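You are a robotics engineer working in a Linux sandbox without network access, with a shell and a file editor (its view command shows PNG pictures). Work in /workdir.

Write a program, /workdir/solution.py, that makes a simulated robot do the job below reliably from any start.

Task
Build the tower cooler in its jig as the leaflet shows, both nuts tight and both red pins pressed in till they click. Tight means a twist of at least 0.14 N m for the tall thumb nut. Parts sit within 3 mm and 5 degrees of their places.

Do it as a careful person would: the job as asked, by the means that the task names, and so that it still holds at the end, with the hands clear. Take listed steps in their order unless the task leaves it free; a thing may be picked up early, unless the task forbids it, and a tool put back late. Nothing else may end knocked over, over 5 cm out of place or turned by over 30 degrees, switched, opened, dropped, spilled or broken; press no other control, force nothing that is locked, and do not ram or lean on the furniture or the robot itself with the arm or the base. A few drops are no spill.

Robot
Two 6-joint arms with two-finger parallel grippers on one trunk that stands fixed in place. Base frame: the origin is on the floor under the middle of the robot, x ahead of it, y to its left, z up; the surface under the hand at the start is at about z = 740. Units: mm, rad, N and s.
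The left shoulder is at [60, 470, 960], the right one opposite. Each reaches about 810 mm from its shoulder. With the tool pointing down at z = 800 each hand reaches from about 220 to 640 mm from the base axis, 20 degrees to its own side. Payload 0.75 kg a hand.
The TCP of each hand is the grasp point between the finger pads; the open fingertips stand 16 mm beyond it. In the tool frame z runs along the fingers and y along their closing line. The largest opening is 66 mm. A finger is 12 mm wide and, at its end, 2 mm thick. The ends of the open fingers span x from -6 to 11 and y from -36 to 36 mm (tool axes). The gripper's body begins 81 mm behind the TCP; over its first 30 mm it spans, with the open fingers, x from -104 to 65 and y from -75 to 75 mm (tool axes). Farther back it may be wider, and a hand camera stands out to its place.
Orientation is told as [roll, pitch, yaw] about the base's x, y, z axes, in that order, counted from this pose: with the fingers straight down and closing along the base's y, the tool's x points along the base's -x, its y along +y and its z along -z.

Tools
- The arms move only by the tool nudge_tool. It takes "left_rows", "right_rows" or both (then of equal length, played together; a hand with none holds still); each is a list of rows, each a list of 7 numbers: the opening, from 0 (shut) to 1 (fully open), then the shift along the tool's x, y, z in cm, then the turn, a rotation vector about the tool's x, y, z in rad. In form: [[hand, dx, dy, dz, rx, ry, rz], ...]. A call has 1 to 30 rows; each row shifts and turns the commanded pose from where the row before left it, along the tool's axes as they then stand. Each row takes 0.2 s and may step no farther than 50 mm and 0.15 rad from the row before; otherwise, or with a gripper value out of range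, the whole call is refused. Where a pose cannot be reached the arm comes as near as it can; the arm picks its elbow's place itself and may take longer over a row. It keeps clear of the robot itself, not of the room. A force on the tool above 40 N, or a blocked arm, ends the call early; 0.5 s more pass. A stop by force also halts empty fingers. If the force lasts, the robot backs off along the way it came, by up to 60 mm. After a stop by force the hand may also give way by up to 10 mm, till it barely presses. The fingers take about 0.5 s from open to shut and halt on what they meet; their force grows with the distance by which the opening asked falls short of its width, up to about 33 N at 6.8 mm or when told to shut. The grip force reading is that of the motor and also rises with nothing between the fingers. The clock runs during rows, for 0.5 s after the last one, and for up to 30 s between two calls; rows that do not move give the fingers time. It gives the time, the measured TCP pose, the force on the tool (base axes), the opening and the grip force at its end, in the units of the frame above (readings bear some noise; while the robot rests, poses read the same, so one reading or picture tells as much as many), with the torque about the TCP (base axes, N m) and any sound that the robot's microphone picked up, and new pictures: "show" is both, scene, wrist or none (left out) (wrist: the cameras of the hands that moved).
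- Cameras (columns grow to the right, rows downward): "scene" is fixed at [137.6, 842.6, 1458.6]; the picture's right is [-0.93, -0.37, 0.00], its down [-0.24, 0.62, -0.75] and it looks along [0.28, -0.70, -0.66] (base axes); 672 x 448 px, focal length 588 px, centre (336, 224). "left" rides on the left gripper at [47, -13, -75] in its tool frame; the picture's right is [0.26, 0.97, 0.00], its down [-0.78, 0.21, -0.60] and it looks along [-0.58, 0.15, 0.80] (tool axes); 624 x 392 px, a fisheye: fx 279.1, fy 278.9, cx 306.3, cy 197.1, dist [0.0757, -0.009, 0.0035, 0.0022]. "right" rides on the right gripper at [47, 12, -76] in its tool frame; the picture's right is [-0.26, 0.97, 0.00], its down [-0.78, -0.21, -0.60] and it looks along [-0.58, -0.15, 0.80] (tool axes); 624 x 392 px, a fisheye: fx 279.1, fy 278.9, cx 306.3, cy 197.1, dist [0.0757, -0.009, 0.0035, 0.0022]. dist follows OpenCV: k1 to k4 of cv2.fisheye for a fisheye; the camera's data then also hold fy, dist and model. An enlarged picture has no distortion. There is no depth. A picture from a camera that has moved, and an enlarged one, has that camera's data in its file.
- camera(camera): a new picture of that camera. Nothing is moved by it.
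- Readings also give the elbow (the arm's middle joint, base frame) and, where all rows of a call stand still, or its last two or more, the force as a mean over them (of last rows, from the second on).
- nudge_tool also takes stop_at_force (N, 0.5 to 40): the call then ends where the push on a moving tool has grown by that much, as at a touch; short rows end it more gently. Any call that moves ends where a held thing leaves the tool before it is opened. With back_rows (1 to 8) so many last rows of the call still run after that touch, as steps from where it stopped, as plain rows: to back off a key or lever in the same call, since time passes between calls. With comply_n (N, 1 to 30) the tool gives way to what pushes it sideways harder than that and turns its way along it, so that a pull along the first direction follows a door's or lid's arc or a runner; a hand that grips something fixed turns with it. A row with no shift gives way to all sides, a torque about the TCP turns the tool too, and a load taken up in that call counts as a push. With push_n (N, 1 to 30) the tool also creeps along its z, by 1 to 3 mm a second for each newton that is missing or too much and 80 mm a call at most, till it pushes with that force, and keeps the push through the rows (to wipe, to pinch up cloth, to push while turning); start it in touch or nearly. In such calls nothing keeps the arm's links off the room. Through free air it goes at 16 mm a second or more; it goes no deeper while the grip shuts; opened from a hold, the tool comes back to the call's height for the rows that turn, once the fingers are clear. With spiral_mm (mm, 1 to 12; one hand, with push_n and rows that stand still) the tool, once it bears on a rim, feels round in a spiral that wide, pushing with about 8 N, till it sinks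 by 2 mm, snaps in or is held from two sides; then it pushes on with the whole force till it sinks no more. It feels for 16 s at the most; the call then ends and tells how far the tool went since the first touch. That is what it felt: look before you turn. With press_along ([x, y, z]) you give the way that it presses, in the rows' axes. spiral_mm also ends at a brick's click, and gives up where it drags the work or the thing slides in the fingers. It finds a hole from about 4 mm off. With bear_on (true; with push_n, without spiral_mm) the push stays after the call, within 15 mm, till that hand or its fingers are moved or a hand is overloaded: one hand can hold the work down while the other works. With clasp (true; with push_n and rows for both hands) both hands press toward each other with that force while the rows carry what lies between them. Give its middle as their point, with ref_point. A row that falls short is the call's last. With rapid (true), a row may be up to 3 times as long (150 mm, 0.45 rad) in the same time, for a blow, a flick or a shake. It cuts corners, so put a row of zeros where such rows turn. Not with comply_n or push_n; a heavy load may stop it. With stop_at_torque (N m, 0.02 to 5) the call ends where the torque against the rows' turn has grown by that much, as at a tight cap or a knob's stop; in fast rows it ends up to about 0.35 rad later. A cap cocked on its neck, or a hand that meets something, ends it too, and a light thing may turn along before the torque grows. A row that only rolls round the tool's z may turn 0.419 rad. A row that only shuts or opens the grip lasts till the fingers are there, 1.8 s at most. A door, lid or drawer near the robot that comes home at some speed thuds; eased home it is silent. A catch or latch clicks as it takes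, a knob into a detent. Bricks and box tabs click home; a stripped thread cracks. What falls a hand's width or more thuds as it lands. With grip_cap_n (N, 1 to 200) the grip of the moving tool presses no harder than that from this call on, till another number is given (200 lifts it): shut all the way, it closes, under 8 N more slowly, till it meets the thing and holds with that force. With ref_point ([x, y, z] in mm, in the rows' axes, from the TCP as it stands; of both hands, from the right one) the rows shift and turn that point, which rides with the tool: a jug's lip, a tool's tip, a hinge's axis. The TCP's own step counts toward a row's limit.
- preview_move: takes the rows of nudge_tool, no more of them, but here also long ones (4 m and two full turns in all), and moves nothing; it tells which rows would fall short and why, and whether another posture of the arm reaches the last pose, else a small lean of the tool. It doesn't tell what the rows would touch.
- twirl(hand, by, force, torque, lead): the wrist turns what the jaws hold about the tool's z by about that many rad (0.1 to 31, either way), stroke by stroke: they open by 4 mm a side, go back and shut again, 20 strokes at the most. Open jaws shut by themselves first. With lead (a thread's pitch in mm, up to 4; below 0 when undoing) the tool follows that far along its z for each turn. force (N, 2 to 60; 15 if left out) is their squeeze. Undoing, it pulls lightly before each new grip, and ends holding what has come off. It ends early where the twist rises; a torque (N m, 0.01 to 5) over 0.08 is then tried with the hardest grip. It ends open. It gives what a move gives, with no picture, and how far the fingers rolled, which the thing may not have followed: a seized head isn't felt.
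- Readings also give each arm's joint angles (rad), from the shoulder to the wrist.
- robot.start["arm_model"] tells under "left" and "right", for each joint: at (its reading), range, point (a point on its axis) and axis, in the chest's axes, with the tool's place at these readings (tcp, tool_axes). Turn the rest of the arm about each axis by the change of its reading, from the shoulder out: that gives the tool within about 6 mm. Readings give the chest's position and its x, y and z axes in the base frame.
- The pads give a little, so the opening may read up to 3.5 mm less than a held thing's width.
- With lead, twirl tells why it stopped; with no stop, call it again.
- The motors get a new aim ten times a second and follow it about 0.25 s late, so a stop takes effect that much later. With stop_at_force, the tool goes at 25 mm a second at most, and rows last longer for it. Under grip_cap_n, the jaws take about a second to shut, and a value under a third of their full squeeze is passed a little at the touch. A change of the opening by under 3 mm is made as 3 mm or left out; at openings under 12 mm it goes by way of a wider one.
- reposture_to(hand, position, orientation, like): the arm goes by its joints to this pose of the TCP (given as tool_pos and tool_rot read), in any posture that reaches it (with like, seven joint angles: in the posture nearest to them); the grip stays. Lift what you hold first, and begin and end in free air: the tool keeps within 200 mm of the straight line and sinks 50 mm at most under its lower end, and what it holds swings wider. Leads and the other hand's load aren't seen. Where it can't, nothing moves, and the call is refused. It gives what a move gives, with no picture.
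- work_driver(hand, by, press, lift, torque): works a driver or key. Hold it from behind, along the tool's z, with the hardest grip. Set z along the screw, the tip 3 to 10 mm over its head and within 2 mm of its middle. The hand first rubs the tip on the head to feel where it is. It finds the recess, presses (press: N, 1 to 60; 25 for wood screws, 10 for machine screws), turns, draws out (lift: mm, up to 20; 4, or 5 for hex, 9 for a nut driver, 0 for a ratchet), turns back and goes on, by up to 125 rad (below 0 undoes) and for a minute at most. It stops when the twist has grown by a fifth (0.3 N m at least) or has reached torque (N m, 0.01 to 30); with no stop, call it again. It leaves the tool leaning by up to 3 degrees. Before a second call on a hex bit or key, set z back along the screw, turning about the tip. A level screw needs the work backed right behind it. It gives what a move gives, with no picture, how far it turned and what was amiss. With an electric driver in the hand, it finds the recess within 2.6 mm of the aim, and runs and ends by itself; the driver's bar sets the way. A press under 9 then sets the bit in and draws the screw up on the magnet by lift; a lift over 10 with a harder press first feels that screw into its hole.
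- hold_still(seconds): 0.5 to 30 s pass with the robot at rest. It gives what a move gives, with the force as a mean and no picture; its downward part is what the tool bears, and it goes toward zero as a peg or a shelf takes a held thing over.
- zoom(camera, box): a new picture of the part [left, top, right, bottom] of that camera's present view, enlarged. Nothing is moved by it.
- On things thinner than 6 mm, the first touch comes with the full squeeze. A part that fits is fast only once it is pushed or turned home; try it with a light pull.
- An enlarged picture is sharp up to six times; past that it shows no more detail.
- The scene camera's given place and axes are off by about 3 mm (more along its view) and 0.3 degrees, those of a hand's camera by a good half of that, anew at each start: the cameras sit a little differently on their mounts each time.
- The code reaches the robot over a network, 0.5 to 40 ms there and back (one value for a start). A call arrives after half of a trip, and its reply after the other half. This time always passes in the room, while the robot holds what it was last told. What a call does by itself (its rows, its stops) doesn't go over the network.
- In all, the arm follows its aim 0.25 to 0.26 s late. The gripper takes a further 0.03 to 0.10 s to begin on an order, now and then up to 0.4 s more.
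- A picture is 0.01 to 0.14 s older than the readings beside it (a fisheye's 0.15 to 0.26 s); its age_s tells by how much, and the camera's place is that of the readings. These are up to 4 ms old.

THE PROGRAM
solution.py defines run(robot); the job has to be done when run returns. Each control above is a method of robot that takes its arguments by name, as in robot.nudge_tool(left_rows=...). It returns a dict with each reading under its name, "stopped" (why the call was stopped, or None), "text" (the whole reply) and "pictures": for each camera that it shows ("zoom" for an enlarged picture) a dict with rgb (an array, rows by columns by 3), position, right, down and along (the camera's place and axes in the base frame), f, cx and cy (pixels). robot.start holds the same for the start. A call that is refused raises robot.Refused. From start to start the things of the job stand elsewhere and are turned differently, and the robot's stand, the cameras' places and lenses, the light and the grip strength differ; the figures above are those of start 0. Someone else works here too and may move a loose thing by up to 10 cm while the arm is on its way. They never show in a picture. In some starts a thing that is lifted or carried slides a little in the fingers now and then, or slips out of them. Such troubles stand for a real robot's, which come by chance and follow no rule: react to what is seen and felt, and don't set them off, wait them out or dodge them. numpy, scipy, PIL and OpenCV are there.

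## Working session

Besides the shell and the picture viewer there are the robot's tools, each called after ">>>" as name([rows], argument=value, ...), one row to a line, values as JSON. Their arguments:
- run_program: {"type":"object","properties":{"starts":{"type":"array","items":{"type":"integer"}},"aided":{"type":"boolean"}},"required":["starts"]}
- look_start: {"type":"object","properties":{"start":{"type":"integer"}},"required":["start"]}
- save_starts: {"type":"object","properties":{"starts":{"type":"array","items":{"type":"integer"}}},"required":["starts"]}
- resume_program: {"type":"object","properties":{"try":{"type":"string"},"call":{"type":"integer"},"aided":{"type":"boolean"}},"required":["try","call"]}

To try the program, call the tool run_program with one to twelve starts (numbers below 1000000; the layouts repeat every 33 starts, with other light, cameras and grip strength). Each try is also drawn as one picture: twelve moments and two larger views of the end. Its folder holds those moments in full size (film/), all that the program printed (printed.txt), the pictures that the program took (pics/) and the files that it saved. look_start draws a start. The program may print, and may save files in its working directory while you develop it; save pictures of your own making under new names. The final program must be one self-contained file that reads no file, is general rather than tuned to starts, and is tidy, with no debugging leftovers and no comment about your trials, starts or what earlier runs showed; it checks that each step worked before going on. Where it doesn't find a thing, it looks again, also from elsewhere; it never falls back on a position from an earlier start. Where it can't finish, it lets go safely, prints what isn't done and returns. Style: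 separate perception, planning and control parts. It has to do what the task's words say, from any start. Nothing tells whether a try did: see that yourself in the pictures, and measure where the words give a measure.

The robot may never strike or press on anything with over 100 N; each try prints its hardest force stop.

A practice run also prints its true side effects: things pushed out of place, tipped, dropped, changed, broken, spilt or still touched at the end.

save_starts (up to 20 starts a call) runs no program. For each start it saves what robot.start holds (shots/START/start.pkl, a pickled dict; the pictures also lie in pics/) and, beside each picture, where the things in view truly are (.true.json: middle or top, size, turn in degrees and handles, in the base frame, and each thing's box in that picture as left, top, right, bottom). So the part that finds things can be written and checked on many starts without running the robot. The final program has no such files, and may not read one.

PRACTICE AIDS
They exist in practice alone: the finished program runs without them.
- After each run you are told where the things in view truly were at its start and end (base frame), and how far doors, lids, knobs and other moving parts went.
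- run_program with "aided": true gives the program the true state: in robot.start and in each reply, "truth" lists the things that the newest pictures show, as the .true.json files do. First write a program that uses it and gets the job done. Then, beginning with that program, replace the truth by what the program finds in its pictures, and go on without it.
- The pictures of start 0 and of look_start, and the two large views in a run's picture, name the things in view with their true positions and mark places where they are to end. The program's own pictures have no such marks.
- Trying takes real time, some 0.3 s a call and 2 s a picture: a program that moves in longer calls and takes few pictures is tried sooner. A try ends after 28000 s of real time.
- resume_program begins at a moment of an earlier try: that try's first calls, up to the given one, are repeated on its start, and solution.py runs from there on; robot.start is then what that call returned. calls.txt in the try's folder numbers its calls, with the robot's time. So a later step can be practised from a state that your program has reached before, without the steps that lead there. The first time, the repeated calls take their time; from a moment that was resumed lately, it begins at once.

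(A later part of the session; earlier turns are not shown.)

```bash
cd /workdir; ls; wc -l src/*.py; ls dev; cat dev/build.py; cat dev/x_dbg.py; cat dev/x_run1.py
```

```text
dev
pics
resume.txt
runs
shots
solution.py
src
start0
v
   236 src/a_geometry.py
   257 src/b_parts.py
    76 src/c_kinematics.py
   172 src/d_edges.py
   235 src/e_world.py
   354 src/e_x_find.py
   161 src/e_xx_fallen.py
   101 src/e_y_tower.py
   434 src/f_plan.py
   201 src/g_arm.py
   204 src/h_scout.py
   264 src/i_handle.py
   110 src/j_fasten.py
   153 src/k_job.py
  2958 total
build.py
d1.py
d2.py
d2m.py
d3.py
ed.py
fit_al.pkl
fit_base.pkl
fit_block.pkl
fit_bridge.pkl
fit_cover.pkl
fit_cu.pkl
fit_fan.pkl
fit_jig.pkl
fit_nut.pkl
fit_rack.pkl
fitpin.py
ins.py
ins2.py
k1.py
k2.py
k3.py
k4.py
k5.py
kin0.py
kinfit.py
lg
lib.py
m2.py
meas.py
mont.py
names.py
old_i_job.txt
ortho.py
ovm.py
p1.py
p2.py
p3.py
p4.py
p5.py
r8.py
shapefit.py
shapes0.py
slips.py
stitch.py
t1.py
t10.py
t11.py
t12.py
t13.py
t14.py
t15.py
t16.py
t17.py
t18.py
t19.py
t2.py
t20.py
t3.py
t4.py
t5.py
t6.py
t7.py
t8.py
t9.py
vw.py
wp.py
wr
x_body.py
x_dbg.py
x_drop.py
x_drop1.py
x_fric.py
x_id.py
x_nut.py
x_nut2.py
x_par.py
x_pin.py
x_run1.py
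x_run2.py
x_survey.py
x_tq.py
"""build.py [driver.py]: concatenate src/*.py (and a dev driver) into solution.py"""
import glob, sys
text = ''.join(open(f).read() for f in sorted(glob.glob('/workdir/src/*.py')))
for f in sys.argv[1:]: text += '\n\n' + open('/workdir/dev/' + f).read()
compile(text, 'solution.py', 'exec')
open('/workdir/solution.py', 'w').write(text)
print(len(text.splitlines()), 'lines')
import pickle, time, os, sys, traceback
np.set_printoptions(precision=2,suppress=True,linewidth=200)
_LOG=[None]; _ST=dict(calls=0,t=0.0,views=0,job=None,t0=time.time())
def debug(*a):
    if _LOG[0] is None: _LOG[0]=open('log.txt','w',buffering=1)
    print('[%d %.0f]'%(_ST['calls'],_ST['t']),*a,file=_LOG[0])
def show(d): return np.r_[d[:3],np.degrees(d[3:])].round(1)
def debug_view(world,v,tag):
    im=(255*(v.rgb/255.)**.7).astype('u1'); shown=[]
    for t in world.things:
        if t.kind is LEAFLET or (isinstance(t.parent,Hand) and t.parent is not v.hand): continue
        T=world.expect(v,t)[0]
        m=carry(T,t.shape.middle)
        if m[2]<0 or np.abs(v.pixels(m)-312).max()>312+t.shape.radius*v.f/max(m[2],20): continue
        shown.append((t.kind.name,T,'held' if t.parent is v.hand else t.parent and t.parent.kind.name))
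        P,uv,n=edge_samples(v,t.shape,T,world.in_front(v,t.shape,T,(t,)),count=500,pitch=5)
        for x,y in uv.round().astype(int): im[y:y+2,x:x+1]=(0,255,0) if t.parent is v.hand else (255,0,255)
    cv2.putText(im,'%d %s'%(_ST['calls'],tag),(4,16),0,.6,(255,255,0),2)
    os.makedirs('ov',exist_ok=True); _ST['views']+=1
    cv2.imwrite('ov/%04d_%s%d.jpg'%(_ST['calls'],tag,_ST['views']%10),im[...,::-1],[1,92])
    os.makedirs('raw',exist_ok=True)
    pickle.dump(dict(jpg=cv2.imencode('.jpg',v.rgb[...,::-1],[1,95])[1],f=v.f,centre=v.centre,at=v.at,things=shown,screens=[T for _,T,_ in v.screens],hand=v.hand.name,mount=v.hand.mount.T),open('raw/%04d_%s%d.pkl'%(_ST['calls'],tag,_ST['views']%10),'wb'))
class Spy:
    def __init__(self,robot): self.r=robot; self.start=robot.start; self.Refused=robot.Refused
    def __getattr__(self,name):
        def call(**k):
            out=getattr(self.r,name)(**k); _ST['calls']+=1; _ST['t']=out.get('t',_ST['t']); _ST['last']=out
            extra={a:b for a,b in out.items() if not a.startswith(('left_','right_','chest')) and a not in('t','text','pictures','truth','stopped') and 'joints allow' not in a and 'times; it' not in a and 'so far' not in a}
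            if extra: debug('EXTRA',name,extra)
            if out.get('stopped'): debug('STOPPED',name,out['stopped'])
            return out
        return call
_KINDS={k.name:k for k in FIXTURES+PARTS}
class _P(pickle.Pickler):
    def persistent_id(self,o):
        if isinstance(o,Spy): return ('robot',)
        if isinstance(o,Kind): return ('kind',o.name)
        if isinstance(o,type) and o.__name__ in globals() and globals()[o.__name__] is o and o.__module__==Kind.__module__: return ('class',o.__name__)
        for k in _KINDS.values():
            if o is k.shape: return ('shape',k.name)
    def reducer_override(self,o):
        c=type(o)
        if not isinstance(o,type) and c.__module__==Kind.__module__ and c is not Kind and hasattr(o,'__dict__') and not callable(o):
            return object.__new__,(c,),o.__dict__
        return NotImplemented
def save_state(job,name):
    for a in job.arms: a.reply={k:v for k,v in a.reply.items() if k not in('pictures','truth','arm_model')}
    job.trouble=None
    with open(name,'wb') as f: _P(f).dump((job,_ST['calls']))
def load_state(name,robot):
    class U(pickle.Unpickler):
        def persistent_load(self,p): return robot if p[0]=='robot' else _KINDS[p[1]] if p[0]=='kind' else _KINDS[p[1]].shape if p[0]=='shape' else globals()[p[1]]
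    job,_ST['calls']=U(open(name,'rb')).load()
    for h in job.world.hands: h.chain.offset=h.offset
    return job
def checkpoint(job):
    n=19-len(job.to_do); save_state(job,'ck_%02d.pkl'%n); debug('CHECKPOINT',n,'call',_ST['calls'],'cpu %.0f'%time.process_time(),'wall %.0f'%(time.time()-_ST['t0']))

_ARM=[]
def debug_arm(a):
    _ARM.append((_ST['calls'],a.name,a.command.copy(),a.goal.copy(),a.hand.reading.copy(),a.heading.copy(),a.trailing(a.goal),a.reply[a.name+'_force'],a.reply[a.name+'_torque'],a.hand.load and a.hand.load.kind.name))
def upgrade(job):
    new=leaflet_steps(); n=19-len(job.to_do)
    job.tower.parts={next(q for q in new if q.kind is s.kind and norm((q.home-s.home)[:3,3])<2):t for s,t in job.tower.parts.items()}
    job.to_do,job.done,job.seat,job.trouble=new[n:],new[:n],None,None
    for t in job.world.things: t.__dict__.setdefault('tints',[]); t.__dict__.setdefault('thread',None)
    for a in job.arms: a.clicks=0
    job.scout.riddles=[]
def begin(robot):
    """A fresh job, or the one named in resume.txt when the robot's clock has run."""
    if robot.start.get('t',0)>1:
        job=load_state(open('/workdir/resume.txt').read().strip(),robot); debug('RESUMED',len(job.to_do)); upgrade(job)
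        for a in job.arms: a.reply=dict(a.reply,**robot.start)
        if not hasattr(job,'scene_lens'): job.scene_lens=pickle.load(open('/workdir/shots/%s/start.pkl'%open('/workdir/resume.txt').read().split('start')[1].split('/')[0],'rb'))['pictures']['scene']
        return job,False
    job=Job(robot); job.scene_lens={k:v for k,v in robot.start['pictures']['scene'].items() if k!='rgb'}
    return job,True
def finish():
    pickle.dump(_ARM,open('arm.pkl','wb'))

def peek(job,tag,point,radius=60):
    import json
    lens=job.scene_lens
    C=camera_pose(lens); m=carry(inv(C),point); uv=m[:2]/m[2]*lens['f']+(lens['cx'],lens['cy']); h=radius*lens['f']/m[2]
    im=job.robot.zoom(camera='scene',box=[float(v) for v in (uv[0]-h,uv[1]-h,uv[0]+h,uv[1]+h)])['pictures']['zoom']['rgb']
    im=(255*(im/255.)**.8).astype('u1'); cv2.putText(im,'%d %s'%(_ST['calls'],tag),(4,16),0,.6,(255,255,0),2)
    os.makedirs('ov',exist_ok=True); cv2.imwrite('ov/%04d_peek.jpg'%_ST['calls'],im[...,::-1],[1,92])
def run(robot):
    robot=Spy(robot); job,fresh=begin(robot)
    try:
        if fresh:
            job.prepare()
            for h in job.world.hands: debug(h.name,np.degrees(h.offset.value),show(gap(h.given_mount,h.mount.T)))
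        while job.to_do:
            checkpoint(job)
            job.advance()
            peek(job,'done',job.tower.jig.T[:3,3]+(0,0,70),110)
        checkpoint(job)
    except Exception as e:
        debug(traceback.format_exc()); print(repr(e), 'at step', 19-len(job.to_do))
    try: job.withdraw()
    except Exception as e: debug(traceback.format_exc()); print(repr(e))
    finish()
```

```bash
cd /workdir; cat src/k_job.py
```

```text
# =====================================================================================
# The job, step by step
# =====================================================================================

class Job:
    def __init__(self, robot):
        self.robot, self.world, self.to_do, self.done = robot, World(robot.start), leaflet_steps(), []
        self.arms = [Arm(robot, self.world, hand) for hand in self.world.hands]
        self.scout = Scout(self.world, self.arms)
        self.planner = Planner(self.world, self.scout.table)
        self.tower = self.handler = self.seat = self.trouble = None

    def persist(self, action, *args, tries=8):
        """Do the action; after a mishap, find out how things stand and do it again."""
        self.trouble = None
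        for _ in range(tries):
            try:
                if self.trouble:
                    self.recover()
                return action(*args)
            except (Mishap, self.robot.Refused) as trouble:
                print(f"{trouble}; trying again")
                debug("TROUBLE", repr(trouble))
                self.trouble = trouble
        raise Stuck(str(self.trouble))

    def recover(self):
        """Free the hands, and find what has gone astray."""
        astray = [self.trouble.thing] if isinstance(self.trouble, Misplaced) else []
        for arm in self.arms:
            if arm.parked or self.handler is None:
                continue
            load = arm.hand.load
            arm.reposture(arm.hand.reading)
            if load and not arm.holds():
                astray += self.account_for(load)
            self.handler.rise_clear(arm, max(20, int(TABLE + 110 - arm.hand.where()[2, 3])))
            if arm.hand.load:
                self.handler.lay_down(arm, load, self.planner.resting_poses(Room(self.world), load, load.middle()))
        for thing in astray:
            self.scout.find_again(thing)

    def account_for(self, thing):
        """A part that has slipped is looked for in its seat if it was over it; else it is astray."""
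        seat, T = self.seat or self.to_do[0], inv(self.tower.jig.T) @ thing.where()
        target = min(seat.T @ seat.kind.twins, key=lambda twin: norm(gap(twin, T)[3:]))
        if thing.kind is seat.kind and norm((T - target)[:2, 3]) < 4:
            self.tower.enter(seat, thing, target)
            return []
        self.world.forget(thing)
        return [thing]

    def loose(self, kind):
        """The parts of the kind that are still to be built in; one that is stuck in the jig comes first."""
        things = [thing for thing in self.world.all(kind) if thing not in self.tower.parts.values()]
        return [thing for thing in things if thing.parent is self.tower.jig] or things

    def bring_nearer(self, thing, move):
        """Carry the thing by the move or, without one, drag it; gives whether there was a way to."""
        if move:
            debug("MOVE", thing.kind, thing.middle(), move.hand.name, "relay", round(move.cost, 1), move.target[:3, 3], "lean", np.degrees(lean_of(thing.where() @ move.grip.T)).round(), np.degrees(lean_of(move.grip.T)).round())
            arm = self.scout.call(move.hand)
            self.handler.pick(arm, thing, move.grip)
            self.handler.lay_down(arm, thing, [move.target])
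            return True
        plan = self.planner.drag(thing)
        if plan:
            self.handler.drag(thing, *plan)
        return plan is not None

    def make_way(self):
        """Move the parts that the growing tower would shut in to where they can be reached."""
        planner, jig, left = self.planner, self.tower.jig, []
        for index, seat in enumerate(self.to_do):
            tower = [carry(jig.T @ other.home, other.kind.shape.cloud) for other in self.to_do[:index]]
            for _ in range(6 * (self.to_do[index - 1].kind is not seat.kind)):
                near = [thing for thing in self.loose(seat.kind) if thing not in left and norm(thing.middle() - jig.middle()) < 260]
                thing = next((thing for thing in near if planner.shut_in(thing, tower)), None)
                if thing is None:
                    break
                debug("RESCUE", thing.kind, thing.middle())
                if not self.bring_nearer(thing, planner.moves(thing, seat, tower)[1]()):
                    left.append(thing)

    def fetch(self, seat):
        """Get a part for the seat into a grip in which it can be seated."""
        for _ in range(10):
            if not self.scout.seek(seat.kind, sum(other.kind is seat.kind for other in self.tower.parts) + 1):
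                raise Stuck(f"no {seat.kind} was found")
            things = self.loose(seat.kind)
            thing, move, direct = self.planner.choose(things, seat)
            if move and direct:
                debug("MOVE", thing.kind, thing.middle(), move.hand.name, "direct", round(move.cost, 1), "lean", np.degrees(lean_of(thing.where() @ move.grip.T)).round(), np.degrees(lean_of(move.grip.T)).round())
                arm = self.scout.call(move.hand)
                self.handler.pick(arm, thing, move.grip)
                return arm, thing
            if not any(self.bring_nearer(other, move) for other in ([thing] if move else things)):
                break
        raise Stuck(f"the {seat.kind} could not be brought within reach")

    def fit_part(self, seat):
        """Seat the part unless it is there, check it, and fasten it if it is a nut or a pin."""
        handler, tower, self.seat = self.handler, self.tower, seat
        if seat not in tower.parts:
            handler.seat_part(*self.fetch(seat), seat)
        sits = handler.inspect(seat, seat.travel)
        if not sits and not seat.travel and tower.in_line(seat):
            handler.poke(seat, (4, 7))
            sits = handler.inspect(seat)
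        if not sits and not (seat.travel and tower.in_line(seat)):
            tower.parts.pop(seat)
            raise Mishap(f"the {seat.kind} does not sit in its place")
        if seat.travel:
            (screw_down if seat.kind is NUT else press_home)(handler, seat)
        tower.settle(seat)

    def take_step(self, seat):
        """Fit a part, after checking the loose ones that it will shut in, and after a mishap the last one too."""
        if seat not in self.tower.parts:
            for other in self.done:
                if not other.travel and (seat.covers(other) or self.trouble and other is self.done[-1]):
                    self.fit_part(other)
        self.fit_part(seat)

    def prepare(self):
        self.persist(self.scout.survey, tries=4)
        self.tower = Tower(self.world)
        self.handler = Handler(self.scout, self.planner, self.tower)
        self.persist(self.make_way)

    def build(self):
        self.prepare()
        while self.to_do:
            self.advance()

    def advance(self):
        for arm in self.arms:
            arm.clicks = 0
        self.persist(self.take_step, self.to_do[0])
        self.done.append(self.to_do.pop(0))

    def withdraw(self):
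        """Put down what is still held, and take both hands away."""
        for arm in self.arms:
            try:
                if arm.hand.load:
                    self.trouble = None
                    self.recover()
                self.scout.park(arm)
            except (Mishap, Stuck, self.robot.Refused) as trouble:
                print(trouble)
```

```bash
cd /workdir; cat src/a_geometry.py src/b_parts.py
```

```text
import itertools

import cv2
import numpy as np
from scipy.optimize import linear_sum_assignment
from scipy.spatial import ConvexHull
from scipy.spatial.transform import Rotation

cv2.setNumThreads(1)

# =====================================================================================
# Geometry (mm, rad; a pose is a 4 x 4 matrix)
# =====================================================================================

TABLE = 740.0
UP = np.array([0.0, 0.0, 1.0])
rad = np.radians


def rot_x(a):
    c, s = np.cos(a), np.sin(a)
    return np.array([[1.0, 0, 0], [0, c, -s], [0, s, c]])


def rot_y(a):
    c, s = np.cos(a), np.sin(a)
    return np.array([[c, 0, s], [0, 1.0, 0], [-s, 0, c]])


def rot_z(a):
    c, s = np.cos(a), np.sin(a)
    return np.array([[c, -s, 0], [s, c, 0], [0, 0, 1.0]])


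def rot_vec(v):
    return cv2.Rodrigues(np.asarray(v, float))[0]


def vec_of(R):
    return Rotation.from_matrix(R).as_rotvec()


def pose(R=None, p=(0, 0, 0)):
    T = np.eye(4)
    if R is not None:
        T[:3, :3] = R
    T[:3, 3] = p
    return T


ROLLS = np.array([pose(rot_z(a)) for a in rad(np.arange(0, 360, 5))])


def shift(x=0.0, y=0.0, z=0.0):
    return pose(None, (x, y, z))


def inv(T):
    return pose(T[:3, :3].T, -T[:3, :3].T @ T[:3, 3])


def carry(T, points):
    return np.asarray(points) @ T[:3, :3].T + T[:3, 3]


def step(v):
    """The pose of a small step: a shift and a rotation vector."""
    return pose(rot_vec(v[3:]), v[:3])


def gap(A, B):
    """The step, in A's axes, that leads from A to B."""
    D = inv(A) @ B
    return np.r_[D[:3, 3], vec_of(D[:3, :3])]


def turn_about(point, turn_deg):
    """The pose of a turn about a point, by a rotation vector in degrees."""
    return shift(*point) @ pose(rot_vec(rad(turn_deg))) @ inv(shift(*point))


def skew(v):
    return np.array([[0, -v[2], v[1]], [v[2], 0, -v[0]], [-v[1], v[0], 0]])


def adjoint(T):
    """Turns a step told in T's own axes into one told in the axes that T is given in."""
    R = T[:3, :3]
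    return np.block([[R, skew(T[:3, 3]) @ R], [np.zeros((3, 3)), R]])


def norm(v):
    return float(np.sqrt(np.dot(v, v)))


def unit(v):
    return np.asarray(v, float) / (np.linalg.norm(v, axis=-1, keepdims=True) + 1e-12)


def across(axis):
    """Two unit vectors at right angles to the axis and to each other."""
    u = unit(np.cross(axis, (1.0, 0, 0) if abs(axis[0]) < 0.9 else (0, 1.0, 0)))
    return u, np.cross(axis, u)


def spread(shift_mm, turn_deg):
    """The covariance of a step with these standard deviations."""
    return np.diag(np.r_[np.ones(3) * shift_mm, rad(np.ones(3) * turn_deg)] ** 2)


def patch(a, b, c, pitch):
    """Points on a triangle, no farther apart than the pitch."""
    a, b, c = min(((a, b, c), (b, c, a), (c, a, b)), key=lambda t: norm(t[2] - t[1]))
    along, over = (np.linspace(0, 1, int(length / pitch) + 2) for length in (max(norm(b - a), norm(c - a)), norm(c - b)))
    return (a + along[:, None, None] * (b - a + over[:, None] * (c - b))).reshape(-1, 3)


class Shape:
    """A rigid body: convex solids that hide and block, and the outlines that a camera sees."""

    FACES = 14

    def __init__(self):
        self.hulls, self.lines, self.rods = [], [], []

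    def hull(self, points):
        self.hulls.append(np.asarray(points, float))
        return self

    def line(self, *points):
        self.lines += [(a, b) for a, b in zip(points, points[1:])]
        return self

    def prism(self, outline, axis, lo, hi, open_below=False, drawn=True):
        """A convex outline pushed along an axis; open_below leaves out its lowest edges."""
        a, b = (np.insert(np.array(outline, float), axis, v, axis=1) for v in (lo, hi))
        floor = min(a[:, 2].min(), b[:, 2].min())
        for p, q in zip(np.r_[a, b, a], np.r_[np.roll(a, 1, 0), np.roll(b, 1, 0), b]):
            if drawn and not (open_below and max(p[2], q[2]) < floor + 1e-6):
                self.line(p, q)
        return self.hull(np.r_[a, b])

    def box(self, x, y, z, **how):
        """Each extent is a pair of limits, or a half width about the middle."""
        x, y, z = ((-v, v) if np.isscalar(v) else v for v in (x, y, z))
        return self.prism([(x[0], y[0]), (x[1], y[0]), (x[1], y[1]), (x[0], y[1])], 2, *z, **how)

    def ring(self, centre, radius, axis=(0, 0, 1.0), sides=16):
        u, v = across(unit(axis))
        a = np.linspace(0, 2 * np.pi, sides + 1)[:, None]
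        radius = radius / np.cos(np.pi / sides)
        return self.line(*(np.array(centre) + radius * (np.cos(a) * u + np.sin(a) * v)))

    def rod(self, a, b, radius, end_radius=None):
        """A cylinder or cone, whose outline depends on the view."""
        a, b = np.array(a, float), np.array(b, float)
        end_radius = radius if end_radius is None else end_radius
        self.rods.append(np.r_[a, b, radius, end_radius])
        u, v = across(unit(b - a))
        t = np.linspace(0, 2 * np.pi, 12, endpoint=False)[:, None]
        ring = np.cos(t) * u + np.sin(t) * v
        return self.hull(np.r_[a + radius * ring, b + end_radius * ring])

    def add(self, other, T):
        """Take over another shape's solids and outlines, placed at T."""
        self.hulls += [carry(T, h) for h in other.hulls]
        self.lines += [(carry(T, a), carry(T, b)) for a, b in other.lines]
        self.rods += [np.r_[carry(T, r[:3]), carry(T, r[3:6]), r[6:]] for r in other.rods]
        return self

    def done(self, pitch=3.5):
        """Work out the face planes, the bounds and a cloud of points on the surface."""
        self.segments = np.array(self.lines, float).reshape(-1, 2, 3)
        self.planes = np.tile([0, 0, 0, -1e4], (len(self.hulls), self.FACES, 1)).astype(float)
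        cloud = []
        for planes, corners in zip(self.planes, self.hulls):
            hull = ConvexHull(corners)
            faces = hull.equations[np.unique(hull.equations.round(2) + 0.0, axis=0, return_index=True)[1]]
            planes[:len(faces)] = faces[:self.FACES]
            cloud += [patch(*triangle, 0.8 * pitch) for triangle in corners[hull.simplices]]
        cloud = np.concatenate(self.hulls + cloud)
        self.cloud = cloud[np.unique((cloud / pitch).round() @ (1, 1e3, 1e6), return_index=True)[1]]
        self.corners = np.concatenate(self.hulls)
        self.lows = np.array([h.min(0) for h in self.hulls])
        self.highs = np.array([h.max(0) for h in self.hulls])
        self.middle = (self.lows.min(0) + self.highs.max(0)) / 2
        self.radius = float(np.linalg.norm(self.corners - self.middle, axis=1).max())
        return self

    def outline(self, eye):
        """All straight pieces of edges and of the rods' contours, seen from the eye."""
        if not self.rods:
            return self.segments
        rods = np.array(self.rods)
        a, b = rods[:, :3], rods[:, 3:6]
        axis = unit(b - a)
        to_eye = eye - a - axis * ((eye - a) * axis).sum(1, keepdims=True)
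        away = np.linalg.norm(to_eye, axis=1, keepdims=True) + 1e-9
        taper = (rods[:, 7:] - rods[:, 6:7]) / np.linalg.norm(b - a, axis=1, keepdims=True)
        c = np.clip((rods[:, 6:7] + taper * ((eye - a) * axis).sum(1, keepdims=True)) / away, -1, 1)
        sides = [(c * to_eye + s * np.sqrt(1 - c * c) * np.cross(axis, to_eye)) / away for s in (1, -1)]
        pieces = [np.stack([a + rods[:, 6:7] * n, b + rods[:, 7:] * n], 1) for n in sides]
        return np.concatenate([self.segments, *pieces])

    def hides(self, eye, points, margin=-0.2):
        """Which of the points the solids, grown by the margin, hide from the eye."""
        hidden = np.zeros(len(points), bool)
        rays = points - eye
        rays[np.abs(rays) < 1e-6] = 1e-6
        t0 = (self.lows[:, None] - margin - eye) / rays
        t1 = (self.highs[:, None] + margin - eye) / rays
        enter, leave = np.minimum(t0, t1).max(2), np.maximum(t0, t1).min(2)
        solid, ray = np.nonzero((enter < leave) & (enter < 1) & (leave > 0))
        if len(ray):
            planes = self.planes[solid]
            height = planes[..., :3] @ eye + planes[..., 3] - margin
            slope = np.einsum("ijk,ik->ij", planes[..., :3], rays[ray])
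            slope[np.abs(slope) < 1e-9] = 1e-9
            t = -height / slope
            enter = np.where(slope < 0, t, 0).max(1)
            leave = np.where(slope > 0, t, 1).min(1)
            hidden[ray[np.maximum(enter, 0) < np.minimum(leave, 1)]] = True
        return hidden

    def distance(self, points, limit):
        """About the least distance of the points from the solids, up to the limit."""
        points = points[((points > self.lows.min(0) - limit) & (points < self.highs.max(0) + limit)).all(1)]
        near = ((points > self.lows[:, None] - limit) & (points < self.highs[:, None] + limit)).all(2)
        solid, point = np.nonzero(near)
        if not len(point):
            return limit
        planes = self.planes[solid]
        heights = np.einsum("ijk,ik->ij", planes[..., :3], points[point]) + planes[..., 3]
        boxed = np.maximum(self.lows[solid] - points[point], points[point] - self.highs[solid])
        outside = np.where(boxed.max(1) > 0, np.linalg.norm(np.maximum(boxed, 0), axis=1), -np.inf)
        return min(limit, float(np.maximum(heights.max(1), outside).min()))


# =====================================================================================
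# The things of the job: their shapes, where they can be gripped and where they belong
# =====================================================================================

def twice(half):
    return Shape().add(half, pose()).add(half, pose(rot_z(np.pi)))


def comb(shape, slots, half_slot, half_length, y, z, bevel=(0.0, 0.0)):
    """Teeth along x, with slots between them whose mouths are bevelled."""
    sides = [-half_length, *(x + s * half_slot for x in slots for s in (-1, 1)), half_length]
    for a, b in zip(sides[::2], sides[1::2]):
        left = [(a + bevel[0], z[1]), (a, z[1] - bevel[1])] if a > -half_length and bevel[0] else [(a, z[1])]
        right = [(b, z[1] - bevel[1]), (b - bevel[0], z[1])] if b < half_length and bevel[0] else [(b, z[1])]
        shape.prism([(a, z[0]), (b, z[0]), *right, *left], 1, *y)
    return shape


PIPE_PLACES = (-16.0, 0.0, 16.0)
RACK_PLACES = (-37.0, 0.0, 37.0)
LEG, STUD, PEG, PIPE_LENGTH = 32.0, 56.0, 17.0, 109.0
PACK_HEIGHT, JIG_FLOOR, JIG_TOP = 8.65, 6.3, 46.7


def jig_shape():
    half = Shape().prism([(66.2, JIG_FLOOR), (76.1, JIG_FLOOR), (76.1, 15.5), (69, 15.5), (66.2, 8)], 1, -16, 16)
    half.prism([(35.5, JIG_FLOOR), (42.1, JIG_FLOOR), (42.1, JIG_TOP), (37.1, JIG_TOP), (35.5, 42.3)], 0, -27, 27)
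    comb(half, PIPE_PLACES, 3.25, 27, (20.5, 35.5), (JIG_FLOOR, JIG_TOP), (1.7, 2.9))
    return twice(half.box(11.6, (55, 76.7), (0, 2), open_below=True)).box(80, 55.1, (1.2, JIG_FLOOR - 0.1))


def rack_shape():
    half = comb(Shape().box(46.8, (35.6, 42), (4, 35.7)), RACK_PLACES, 4.0, 46.8, (20.5, 35.6), (4, 35.7))
    return twice(half.box(11.6, (45, 66.7), (0, 1.3), open_below=True)).box(49.8, 45, (0, 4))


def block_shape():
    half = Shape().box(11.6, (38.8, 60.5), (0, 1.3), open_below=True).ring((0, 21.4, 15.5), 3.0)
    return twice(half).box(12.5, 38.8, (0, 15.5))


def leaflet_shape():
    """The origin is the middle of the board's foot; it leans back along x."""
    board = Shape().box((0, 3), 215, (0, 380))
    return Shape().add(board, pose(rot_y(rad(28.5)))).box((0, 200), 215, (0, 3), drawn=False)


def base_shape():
    half = Shape().box((25.3, 66), 11.6, (0, 3.5)).rod((STUD, 0, 3.5), (STUD, 0, 30), 2.75).ring((STUD, 0, 31), 2.1)
    for y in (20, -20):
        half.line((0, y, 0), (25.3, y, 0), (25.3, y, 9.2))
    block = twice(half).box(25.3, 20, (0, 9.2), drawn=False)
    return comb(block, PIPE_PLACES, 3.1, 25.3, (-20, 20), (9.2, 14.2), (1.0, 2.8))


def pipe_shape():
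    bend = [(0, LEG - 11.2 * (1 - np.sin(a)), 14.2 - 11.2 * np.cos(a)) for a in np.linspace(0, np.pi / 2, 4)]
    half, path = Shape(), [(0, 0, 3), *bend, (0, LEG, 101.2)]
    for a, b in zip(path, path[1:]):
        half.rod(a, b, 2.85)
    return twice(half.rod(path[-1], (0, LEG, PIPE_LENGTH), 2.85, 0.8))


def bridge_shape():
    half = Shape().box((46, 66), 11.9, (0, 10.6)).ring((STUD, 0, 15.5), 3.55)
    return twice(half).box(66, 14.8, (10.6, 15.5)).box(20.9, 14, (15.5, 35.7))


def nut_shape():
    shape = Shape().rod((0, 0, 0), (0, 0, 20), 7).rod((0, 0, 20.5), (0, 0, 32.6), 11)
    for z, radius in ((0, 7), (0, 3.2), (20.5, 11), (32.6, 11), (33, 3.2)):
        shape.ring((0, 0, z), radius)
    return shape


def plate_shape(height, hole):
    shape = Shape().box(25, 45, (0, height))
    for x, y in itertools.product(PIPE_PLACES, (-LEG, LEG)):
        shape.ring((x, y, height), hole)
    return shape


def cover_shape():
    half = Shape().ring((PEG, 0, 8), 2.85)
    for y in (-15, 15):
        half.rod((PEG, y, 8), (PEG, y, 13), 2.45).rod((PEG, y, 13), (PEG, y, 16), 2.45, 1.0)
    return plate_shape(8.0, 3.55).add(twice(half), pose())


def fan_shape():
    """The lip points along -x."""
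    shape = Shape().box(7.4, 30, (0, 60.3)).box((-25.9, 7.4), 22.3, (60.6, 63.7)).box((0.5, 7.4), 14, (63.7, 81.5))
    for y in (-15.1, 0, 15.1):
        shape.ring((-16.5, y, 63.7), 2.9)
    return shape.ring((-7.4, 0, 30), 28.2, (1, 0, 0), 32).ring((7.4, 0, 30), 28.2, (1, 0, 0), 32)


def pin_shape():
    shape = Shape().rod((0, 0, 0), (0, 0, 2.7), 0.9, 2.35).rod((0, 0, 2.7), (0, 0, 9.5), 2.35)
    shape.rod((0, 0, 9.5), (0, 0, 20.7), 7.05).rod((0, 0, 20.7), (0, 0, 22.7), 7.05, 5.55)
    return shape.ring((0, 0, 9.5), 7.05).ring((0, 0, 22.7), 5.55)


FINGER_TIP, FULL_OPENING, POKING_OPENING = 16.0, 66.0, 4.0
CAMERA_PLACES = ((47.0, 12.5, -75.5), (47.0, -12.5, -75.5))


def finger_shape():
    """The finger on the tool's +y side, shut: solids between cross sections (z, x limits, y limits)."""
    sections = [(FINGER_TIP, (-5.3, 5.3), (0, 2)), (-30, (-20, 17.5), (3.3, 22.3)), (-45, (-25, 28), (4.5, 24.7)),
                (-58, (-26, 25), (5.5, 25.3)), (-58.1, (-20, 20), (6, 25.3)), (-72, (-20, 20), (6.5, 25.3))]
    corners = [[(x, y, z) for x in xs for y in ys] for z, xs, ys in sections]
    return Shape().hull(corners[0] + corners[1]).hull(sum(corners[1:4], [])).hull(corners[4] + corners[5])


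def palm_shape():
    """The rest of the gripper: rail, camera, bracket and wrist."""
    shape = Shape().box(20, 75, (-96, -73)).box((-27, 33), 75, (-102, -96)).box((20, 42), 18, (-92, -80))
    shape.box((41, 66), 24, (-93, -70)).box((-106, 0), 24, (-150, -98))
    return shape.rod((0, 0, -100), (0, 0, -135), 30).rod((0, 0, -135), (0, 0, -235), 42)


FINGERS = [finger_shape().done(), Shape().add(finger_shape(), np.diag([1.0, -1, 1, 1])).done()]
PALM = palm_shape().done()
FOREARM = Shape().rod((0, 0, 0), (0, 0, 300), 40).done()


def fingers_at(opening):
    return [(finger, shift(y=side * opening / 2)) for finger, side in zip(FINGERS, (1, -1))]


class Grip:
    """The tool's pose in a part's axes, the width between the pads, and how little it is liked."""

    def __init__(self, T, width, cost):
        self.T, self.width, self.cost = T, width, cost


def grips(spot, closing, width, leans, bite=0.0, cost=0.0, down=(0, 0, -1.0)):
    """Grips that lean by these degrees about the closing line.

    The fingertips end `bite` beyond the spot; without one, their lower corners are level with it."""
    found, closing, down = [], np.array(closing, float), np.array(down, float)
    for lean in rad(np.array(leans, float)):
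        z = rot_vec(closing * lean) @ down
        tip = spot + (bite * z if bite else -5.5 * abs(np.sin(lean)) * down)
        for y in (closing, -closing):
            found.append(Grip(pose(np.c_[np.cross(y, z), y, z], tip - FINGER_TIP * z), width, cost))
    return found


class Kind:
    """`turns` counts the turns about z that leave the shape as it was; `rests` are its poses on a table, the usual one first."""

    def __init__(self, name, shape, count=1, turns=2, rests=(pose(),), holds=(), pitch=3.5):
        self.name, self.shape, self.count = name, shape.done(pitch), count
        self.rests = [shift(z=-carry(rest, self.shape.corners)[:, 2].min()) @ rest for rest in rests]
        self.twins = np.array([pose(rot_z(2 * np.pi * k / turns)) for k in range(turns)])
        self.round = turns > 2
        self.foot = self.shape.cloud[self.shape.cloud[:, 2] < 12][::3]
        self.grips = [Grip(grip.T, grip.width, grip.cost + self.blindness(grip)) for grip in holds]

    def blindness(self, grip):
        """How badly the hand's camera sees the held part: its foot hidden by the fingers, or a round one end on."""
        hidden = [np.any([finger.hides(carry(inv(U), eye), carry(inv(grip.T @ U), self.foot), 1.0)
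                          for finger, U in fingers_at(grip.width)], axis=0) for eye in CAMERA_PLACES]
        aside = np.arccos(abs(unit(carry(grip.T, CAMERA_PLACES[0]) - self.shape.middle)[2]))
        return 8 * np.mean(hidden) ** 2 + 12 * self.round * np.exp(-(aside / rad(32)) ** 2)

    def nearest_rest(self, W):
        """The way to rest on a table that is nearest to the pose W."""
        return max((rest @ twin for rest in self.rests for twin in self.twins), key=lambda rest: rest[2, :3] @ W[2, :3])

    def __repr__(self):
        return self.name


UPRIGHT, LYING, ON_SIDE, OVERTURNED = pose(), pose(rot_y(rad(90))), pose(rot_x(rad(90))), pose(rot_x(np.pi))
X_LINE, Y_LINE, Z_LINE = np.eye(3)
LEANS = (0, -7, 7, -14, 14, -21, 21, -28, 28, -35, 35, -42, 42)
SIDE_LEANS = np.array([50, 62, 76, 90, 105, 120])
PLATE_GRIPS = [g for y in (0, -12, 12) for g in grips((0, y, 1.2), X_LINE, 50, LEANS, cost=abs(y) / 8)]
PLATE_GRIPS += [g for y, z in ((0, 4.2), (-14, 4.2), (14, 4.2), (-26, 2), (26, 2)) for g in grips((0, y, z), X_LINE, 50, LEANS, cost=5 + abs(y) / 8)]

NUT_HEAD, FAN_HOLE = 22.0, shift(-16.5, 0, 60.6)

JIG = Kind("jig", jig_shape())
RACK = Kind("pipe rack", rack_shape())
BLOCK = Kind("pin block", block_shape())
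LEAFLET = Kind("leaflet", leaflet_shape(), turns=1, pitch=12)
BASE = Kind("base", base_shape(), rests=(UPRIGHT, ON_SIDE), holds=[
    *(g for y in (0, -6, 6, -11, 11) for g in grips((0, y, 5.5), X_LINE, 50.6, LEANS, cost=abs(y) / 8)),
    *grips((0, 0, 2), Y_LINE, 40, LEANS, cost=1),
    *(g for side in (1, -1) for g in grips((0, -14 * side, 11), X_LINE, 50.6, side * SIDE_LEANS, 2, 3))])
PIPE = Kind("heat pipe", pipe_shape(), 3, rests=(LYING,), holds=(
    grips((0, LEG, 86), Y_LINE, 6, (*LEANS, -49, 49), bite=6)
    + [g for z in (85, 70) for g in grips((0, LEG, z), Y_LINE, 6, (-60, -52, -45, 45, 52, 60), 0.3, 4.0)]
    + [g for z in (35, 80) for side in (1, -1) for g in grips((0, LEG, z), Y_LINE, 6, side * SIDE_LEANS[1:], 1.2, 4.0)]
    + [g for side in (1, -1) for g in grips((0, 0, 3), Z_LINE, 6, LEANS[::2], 1.2, 4.0, side * X_LINE)]))
BRIDGE = Kind("bridge", bridge_shape(), rests=(UPRIGHT, ON_SIDE, OVERTURNED), holds=[
    *(g for z in (22, 27) for g in grips((0, 0, z), X_LINE, 42, LEANS, cost=(z - 22) / 8)),
    *(g for side in (1, -1) for g in grips((0, 0, 28.5), X_LINE, 42, side * SIDE_LEANS[:4], 4, 2)),
    *grips((0, 0, 22), Y_LINE, 28, LEANS, cost=1), *grips((STUD, 0, 4), X_LINE, 20, range(120, 241, 15), 2, 5)])
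NUT = Kind("thumb nut", nut_shape(), 2, 24, (LYING, UPRIGHT, OVERTURNED, pose(rot_y(rad(79)))), holds=(
    grips((0, 0, 26.5), Y_LINE, NUT_HEAD, range(0, 136, 5), bite=5) + grips((0, 0, 30), Y_LINE, NUT_HEAD, range(10, 35, 3), 3.5, 1.0)
    + grips((0, 0, 16.5), Z_LINE, 33, [0], 4, 1.0, X_LINE) + grips((0, 0, 9), Y_LINE, 14, (75, 90, 105), 4, 3.0)))
COPPER_PACK = Kind("copper pack", plate_shape(8.4, 3.35), 2, holds=PLATE_GRIPS)
ALUMINIUM_PACK = Kind("aluminium pack", plate_shape(8.4, 3.35), 5, holds=PLATE_GRIPS)
COVER = Kind("cover", cover_shape(), holds=PLATE_GRIPS)
FAN = Kind("fan", fan_shape(), 2, 1, (UPRIGHT, LYING, pose(rot_y(rad(-73))), ON_SIDE, inv(ON_SIDE)), (
    grips((4, 0, 66.5), X_LINE, 7, LEANS) + grips((4, 0, 68.5), Y_LINE, 28, LEANS, cost=1)
    + grips((4, 0, 73), Y_LINE, 28, (-60, -50, 50, 60), 0.3, 3) + grips((4, 0, 75), Y_LINE, 28, (73, 85), 3, 3)
    + [g for side in (1, -1) for g in grips((4, -6 * side, 74), X_LINE, 7, side * SIDE_LEANS[:2], 3, 3)]
    + [g for side in (1, -1) for g in grips((0, -24 * side, 30), X_LINE, 15, side * SIDE_LEANS[2:], 4, 3)]
    + grips((-18, 0, 62.1), Z_LINE, 3.2, LEANS[:9], 3, 4, X_LINE) + grips((0, 0, 30), Y_LINE, 60, (*-SIDE_LEANS, *SIDE_LEANS[:3]), 3, 6)))
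PIN = Kind("red pin", pin_shape(), 2, 24, (LYING, OVERTURNED), grips((0, 0, 16), Y_LINE, 14, range(0, 136, 5), bite=2.5), 2.5)
FIXTURES = (JIG, RACK, BLOCK, LEAFLET)
PACKS = (COPPER_PACK, ALUMINIUM_PACK)
PLATES = (*PACKS, COVER)
PARTS = (BASE, PIPE, BRIDGE, NUT, *PLATES, FAN, PIN)


class Seat:
    """Where a part is brought to in the jig (T), and where it ends (home).

    It first meets its `guide` `entry` above T, and may be let go `short` above T, to slide down. A nut
    or pin then has `travel` to go. A fan comes from `aside`, with its foot tilted away from the fins."""

    def __init__(self, kind, guide, x, z, entry, short=0.0, travel=0.0, yaw=0.0, aside=0.0):
        self.kind, self.guide, self.entry, self.short, self.travel, self.aside = kind, guide, entry, short, travel, aside
        self.home = pose(rot_z(yaw), (x, 0, z))
        self.T = shift(z=travel) @ self.home
        if kind is FAN:
            self.T = self.home @ FAN_HOLE @ pose(rot_y(rad(-3))) @ inv(FAN_HOLE)
        self.mouth = (self.T @ FAN_HOLE if kind is FAN else self.T)[:3, 3] + entry * UP

    def covers(self, other):
        """Whether this part locks the other one, which till then only stands or hangs in its place."""
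        same_side = self.home[0, 3] * other.home[0, 3] > 0
        return self.kind is BRIDGE and other.kind is PIPE or self.kind is PIN and other.kind is FAN and same_side


def leaflet_steps():
    """The seats in the leaflet's order."""
    base, pipes, bridge, packs = 7.4, 16.6, 12.0, 47.5
    tips, cover = pipes + PIPE_LENGTH, packs + 7 * PACK_HEIGHT
    plates = [COPPER_PACK] * 2 + [ALUMINIUM_PACK] * 5 + [COVER]
    return [Seat(BASE, None, 0, base, JIG_TOP - base, 6),
            *(Seat(PIPE, None, x, pipes, JIG_TOP - pipes, 6) for x in PIPE_PLACES[::-1]),
            Seat(BRIDGE, BASE, 0, bridge, 26.5, 14),
            *(Seat(NUT, BASE, x, bridge + 15, 5.5, travel=6.3) for x in (-STUD, STUD)),
            *(Seat(kind, PIPE, 0, z, tips - z, min(20, cover - z)) for kind, z in zip(plates, packs + PACK_HEIGHT * np.arange(8))),
            *(Seat(FAN, COVER, side * (PEG - FAN_HOLE[0, 3]), cover + 8 - FAN_HOLE[2, 3], 8, yaw=yaw, aside=side * 5)
              for side, yaw in ((1, 0), (-1, np.pi))),
            *(Seat(PIN, COVER, side * PEG, cover + 1.6, 6.5, travel=3) for side in (1, -1))]
```

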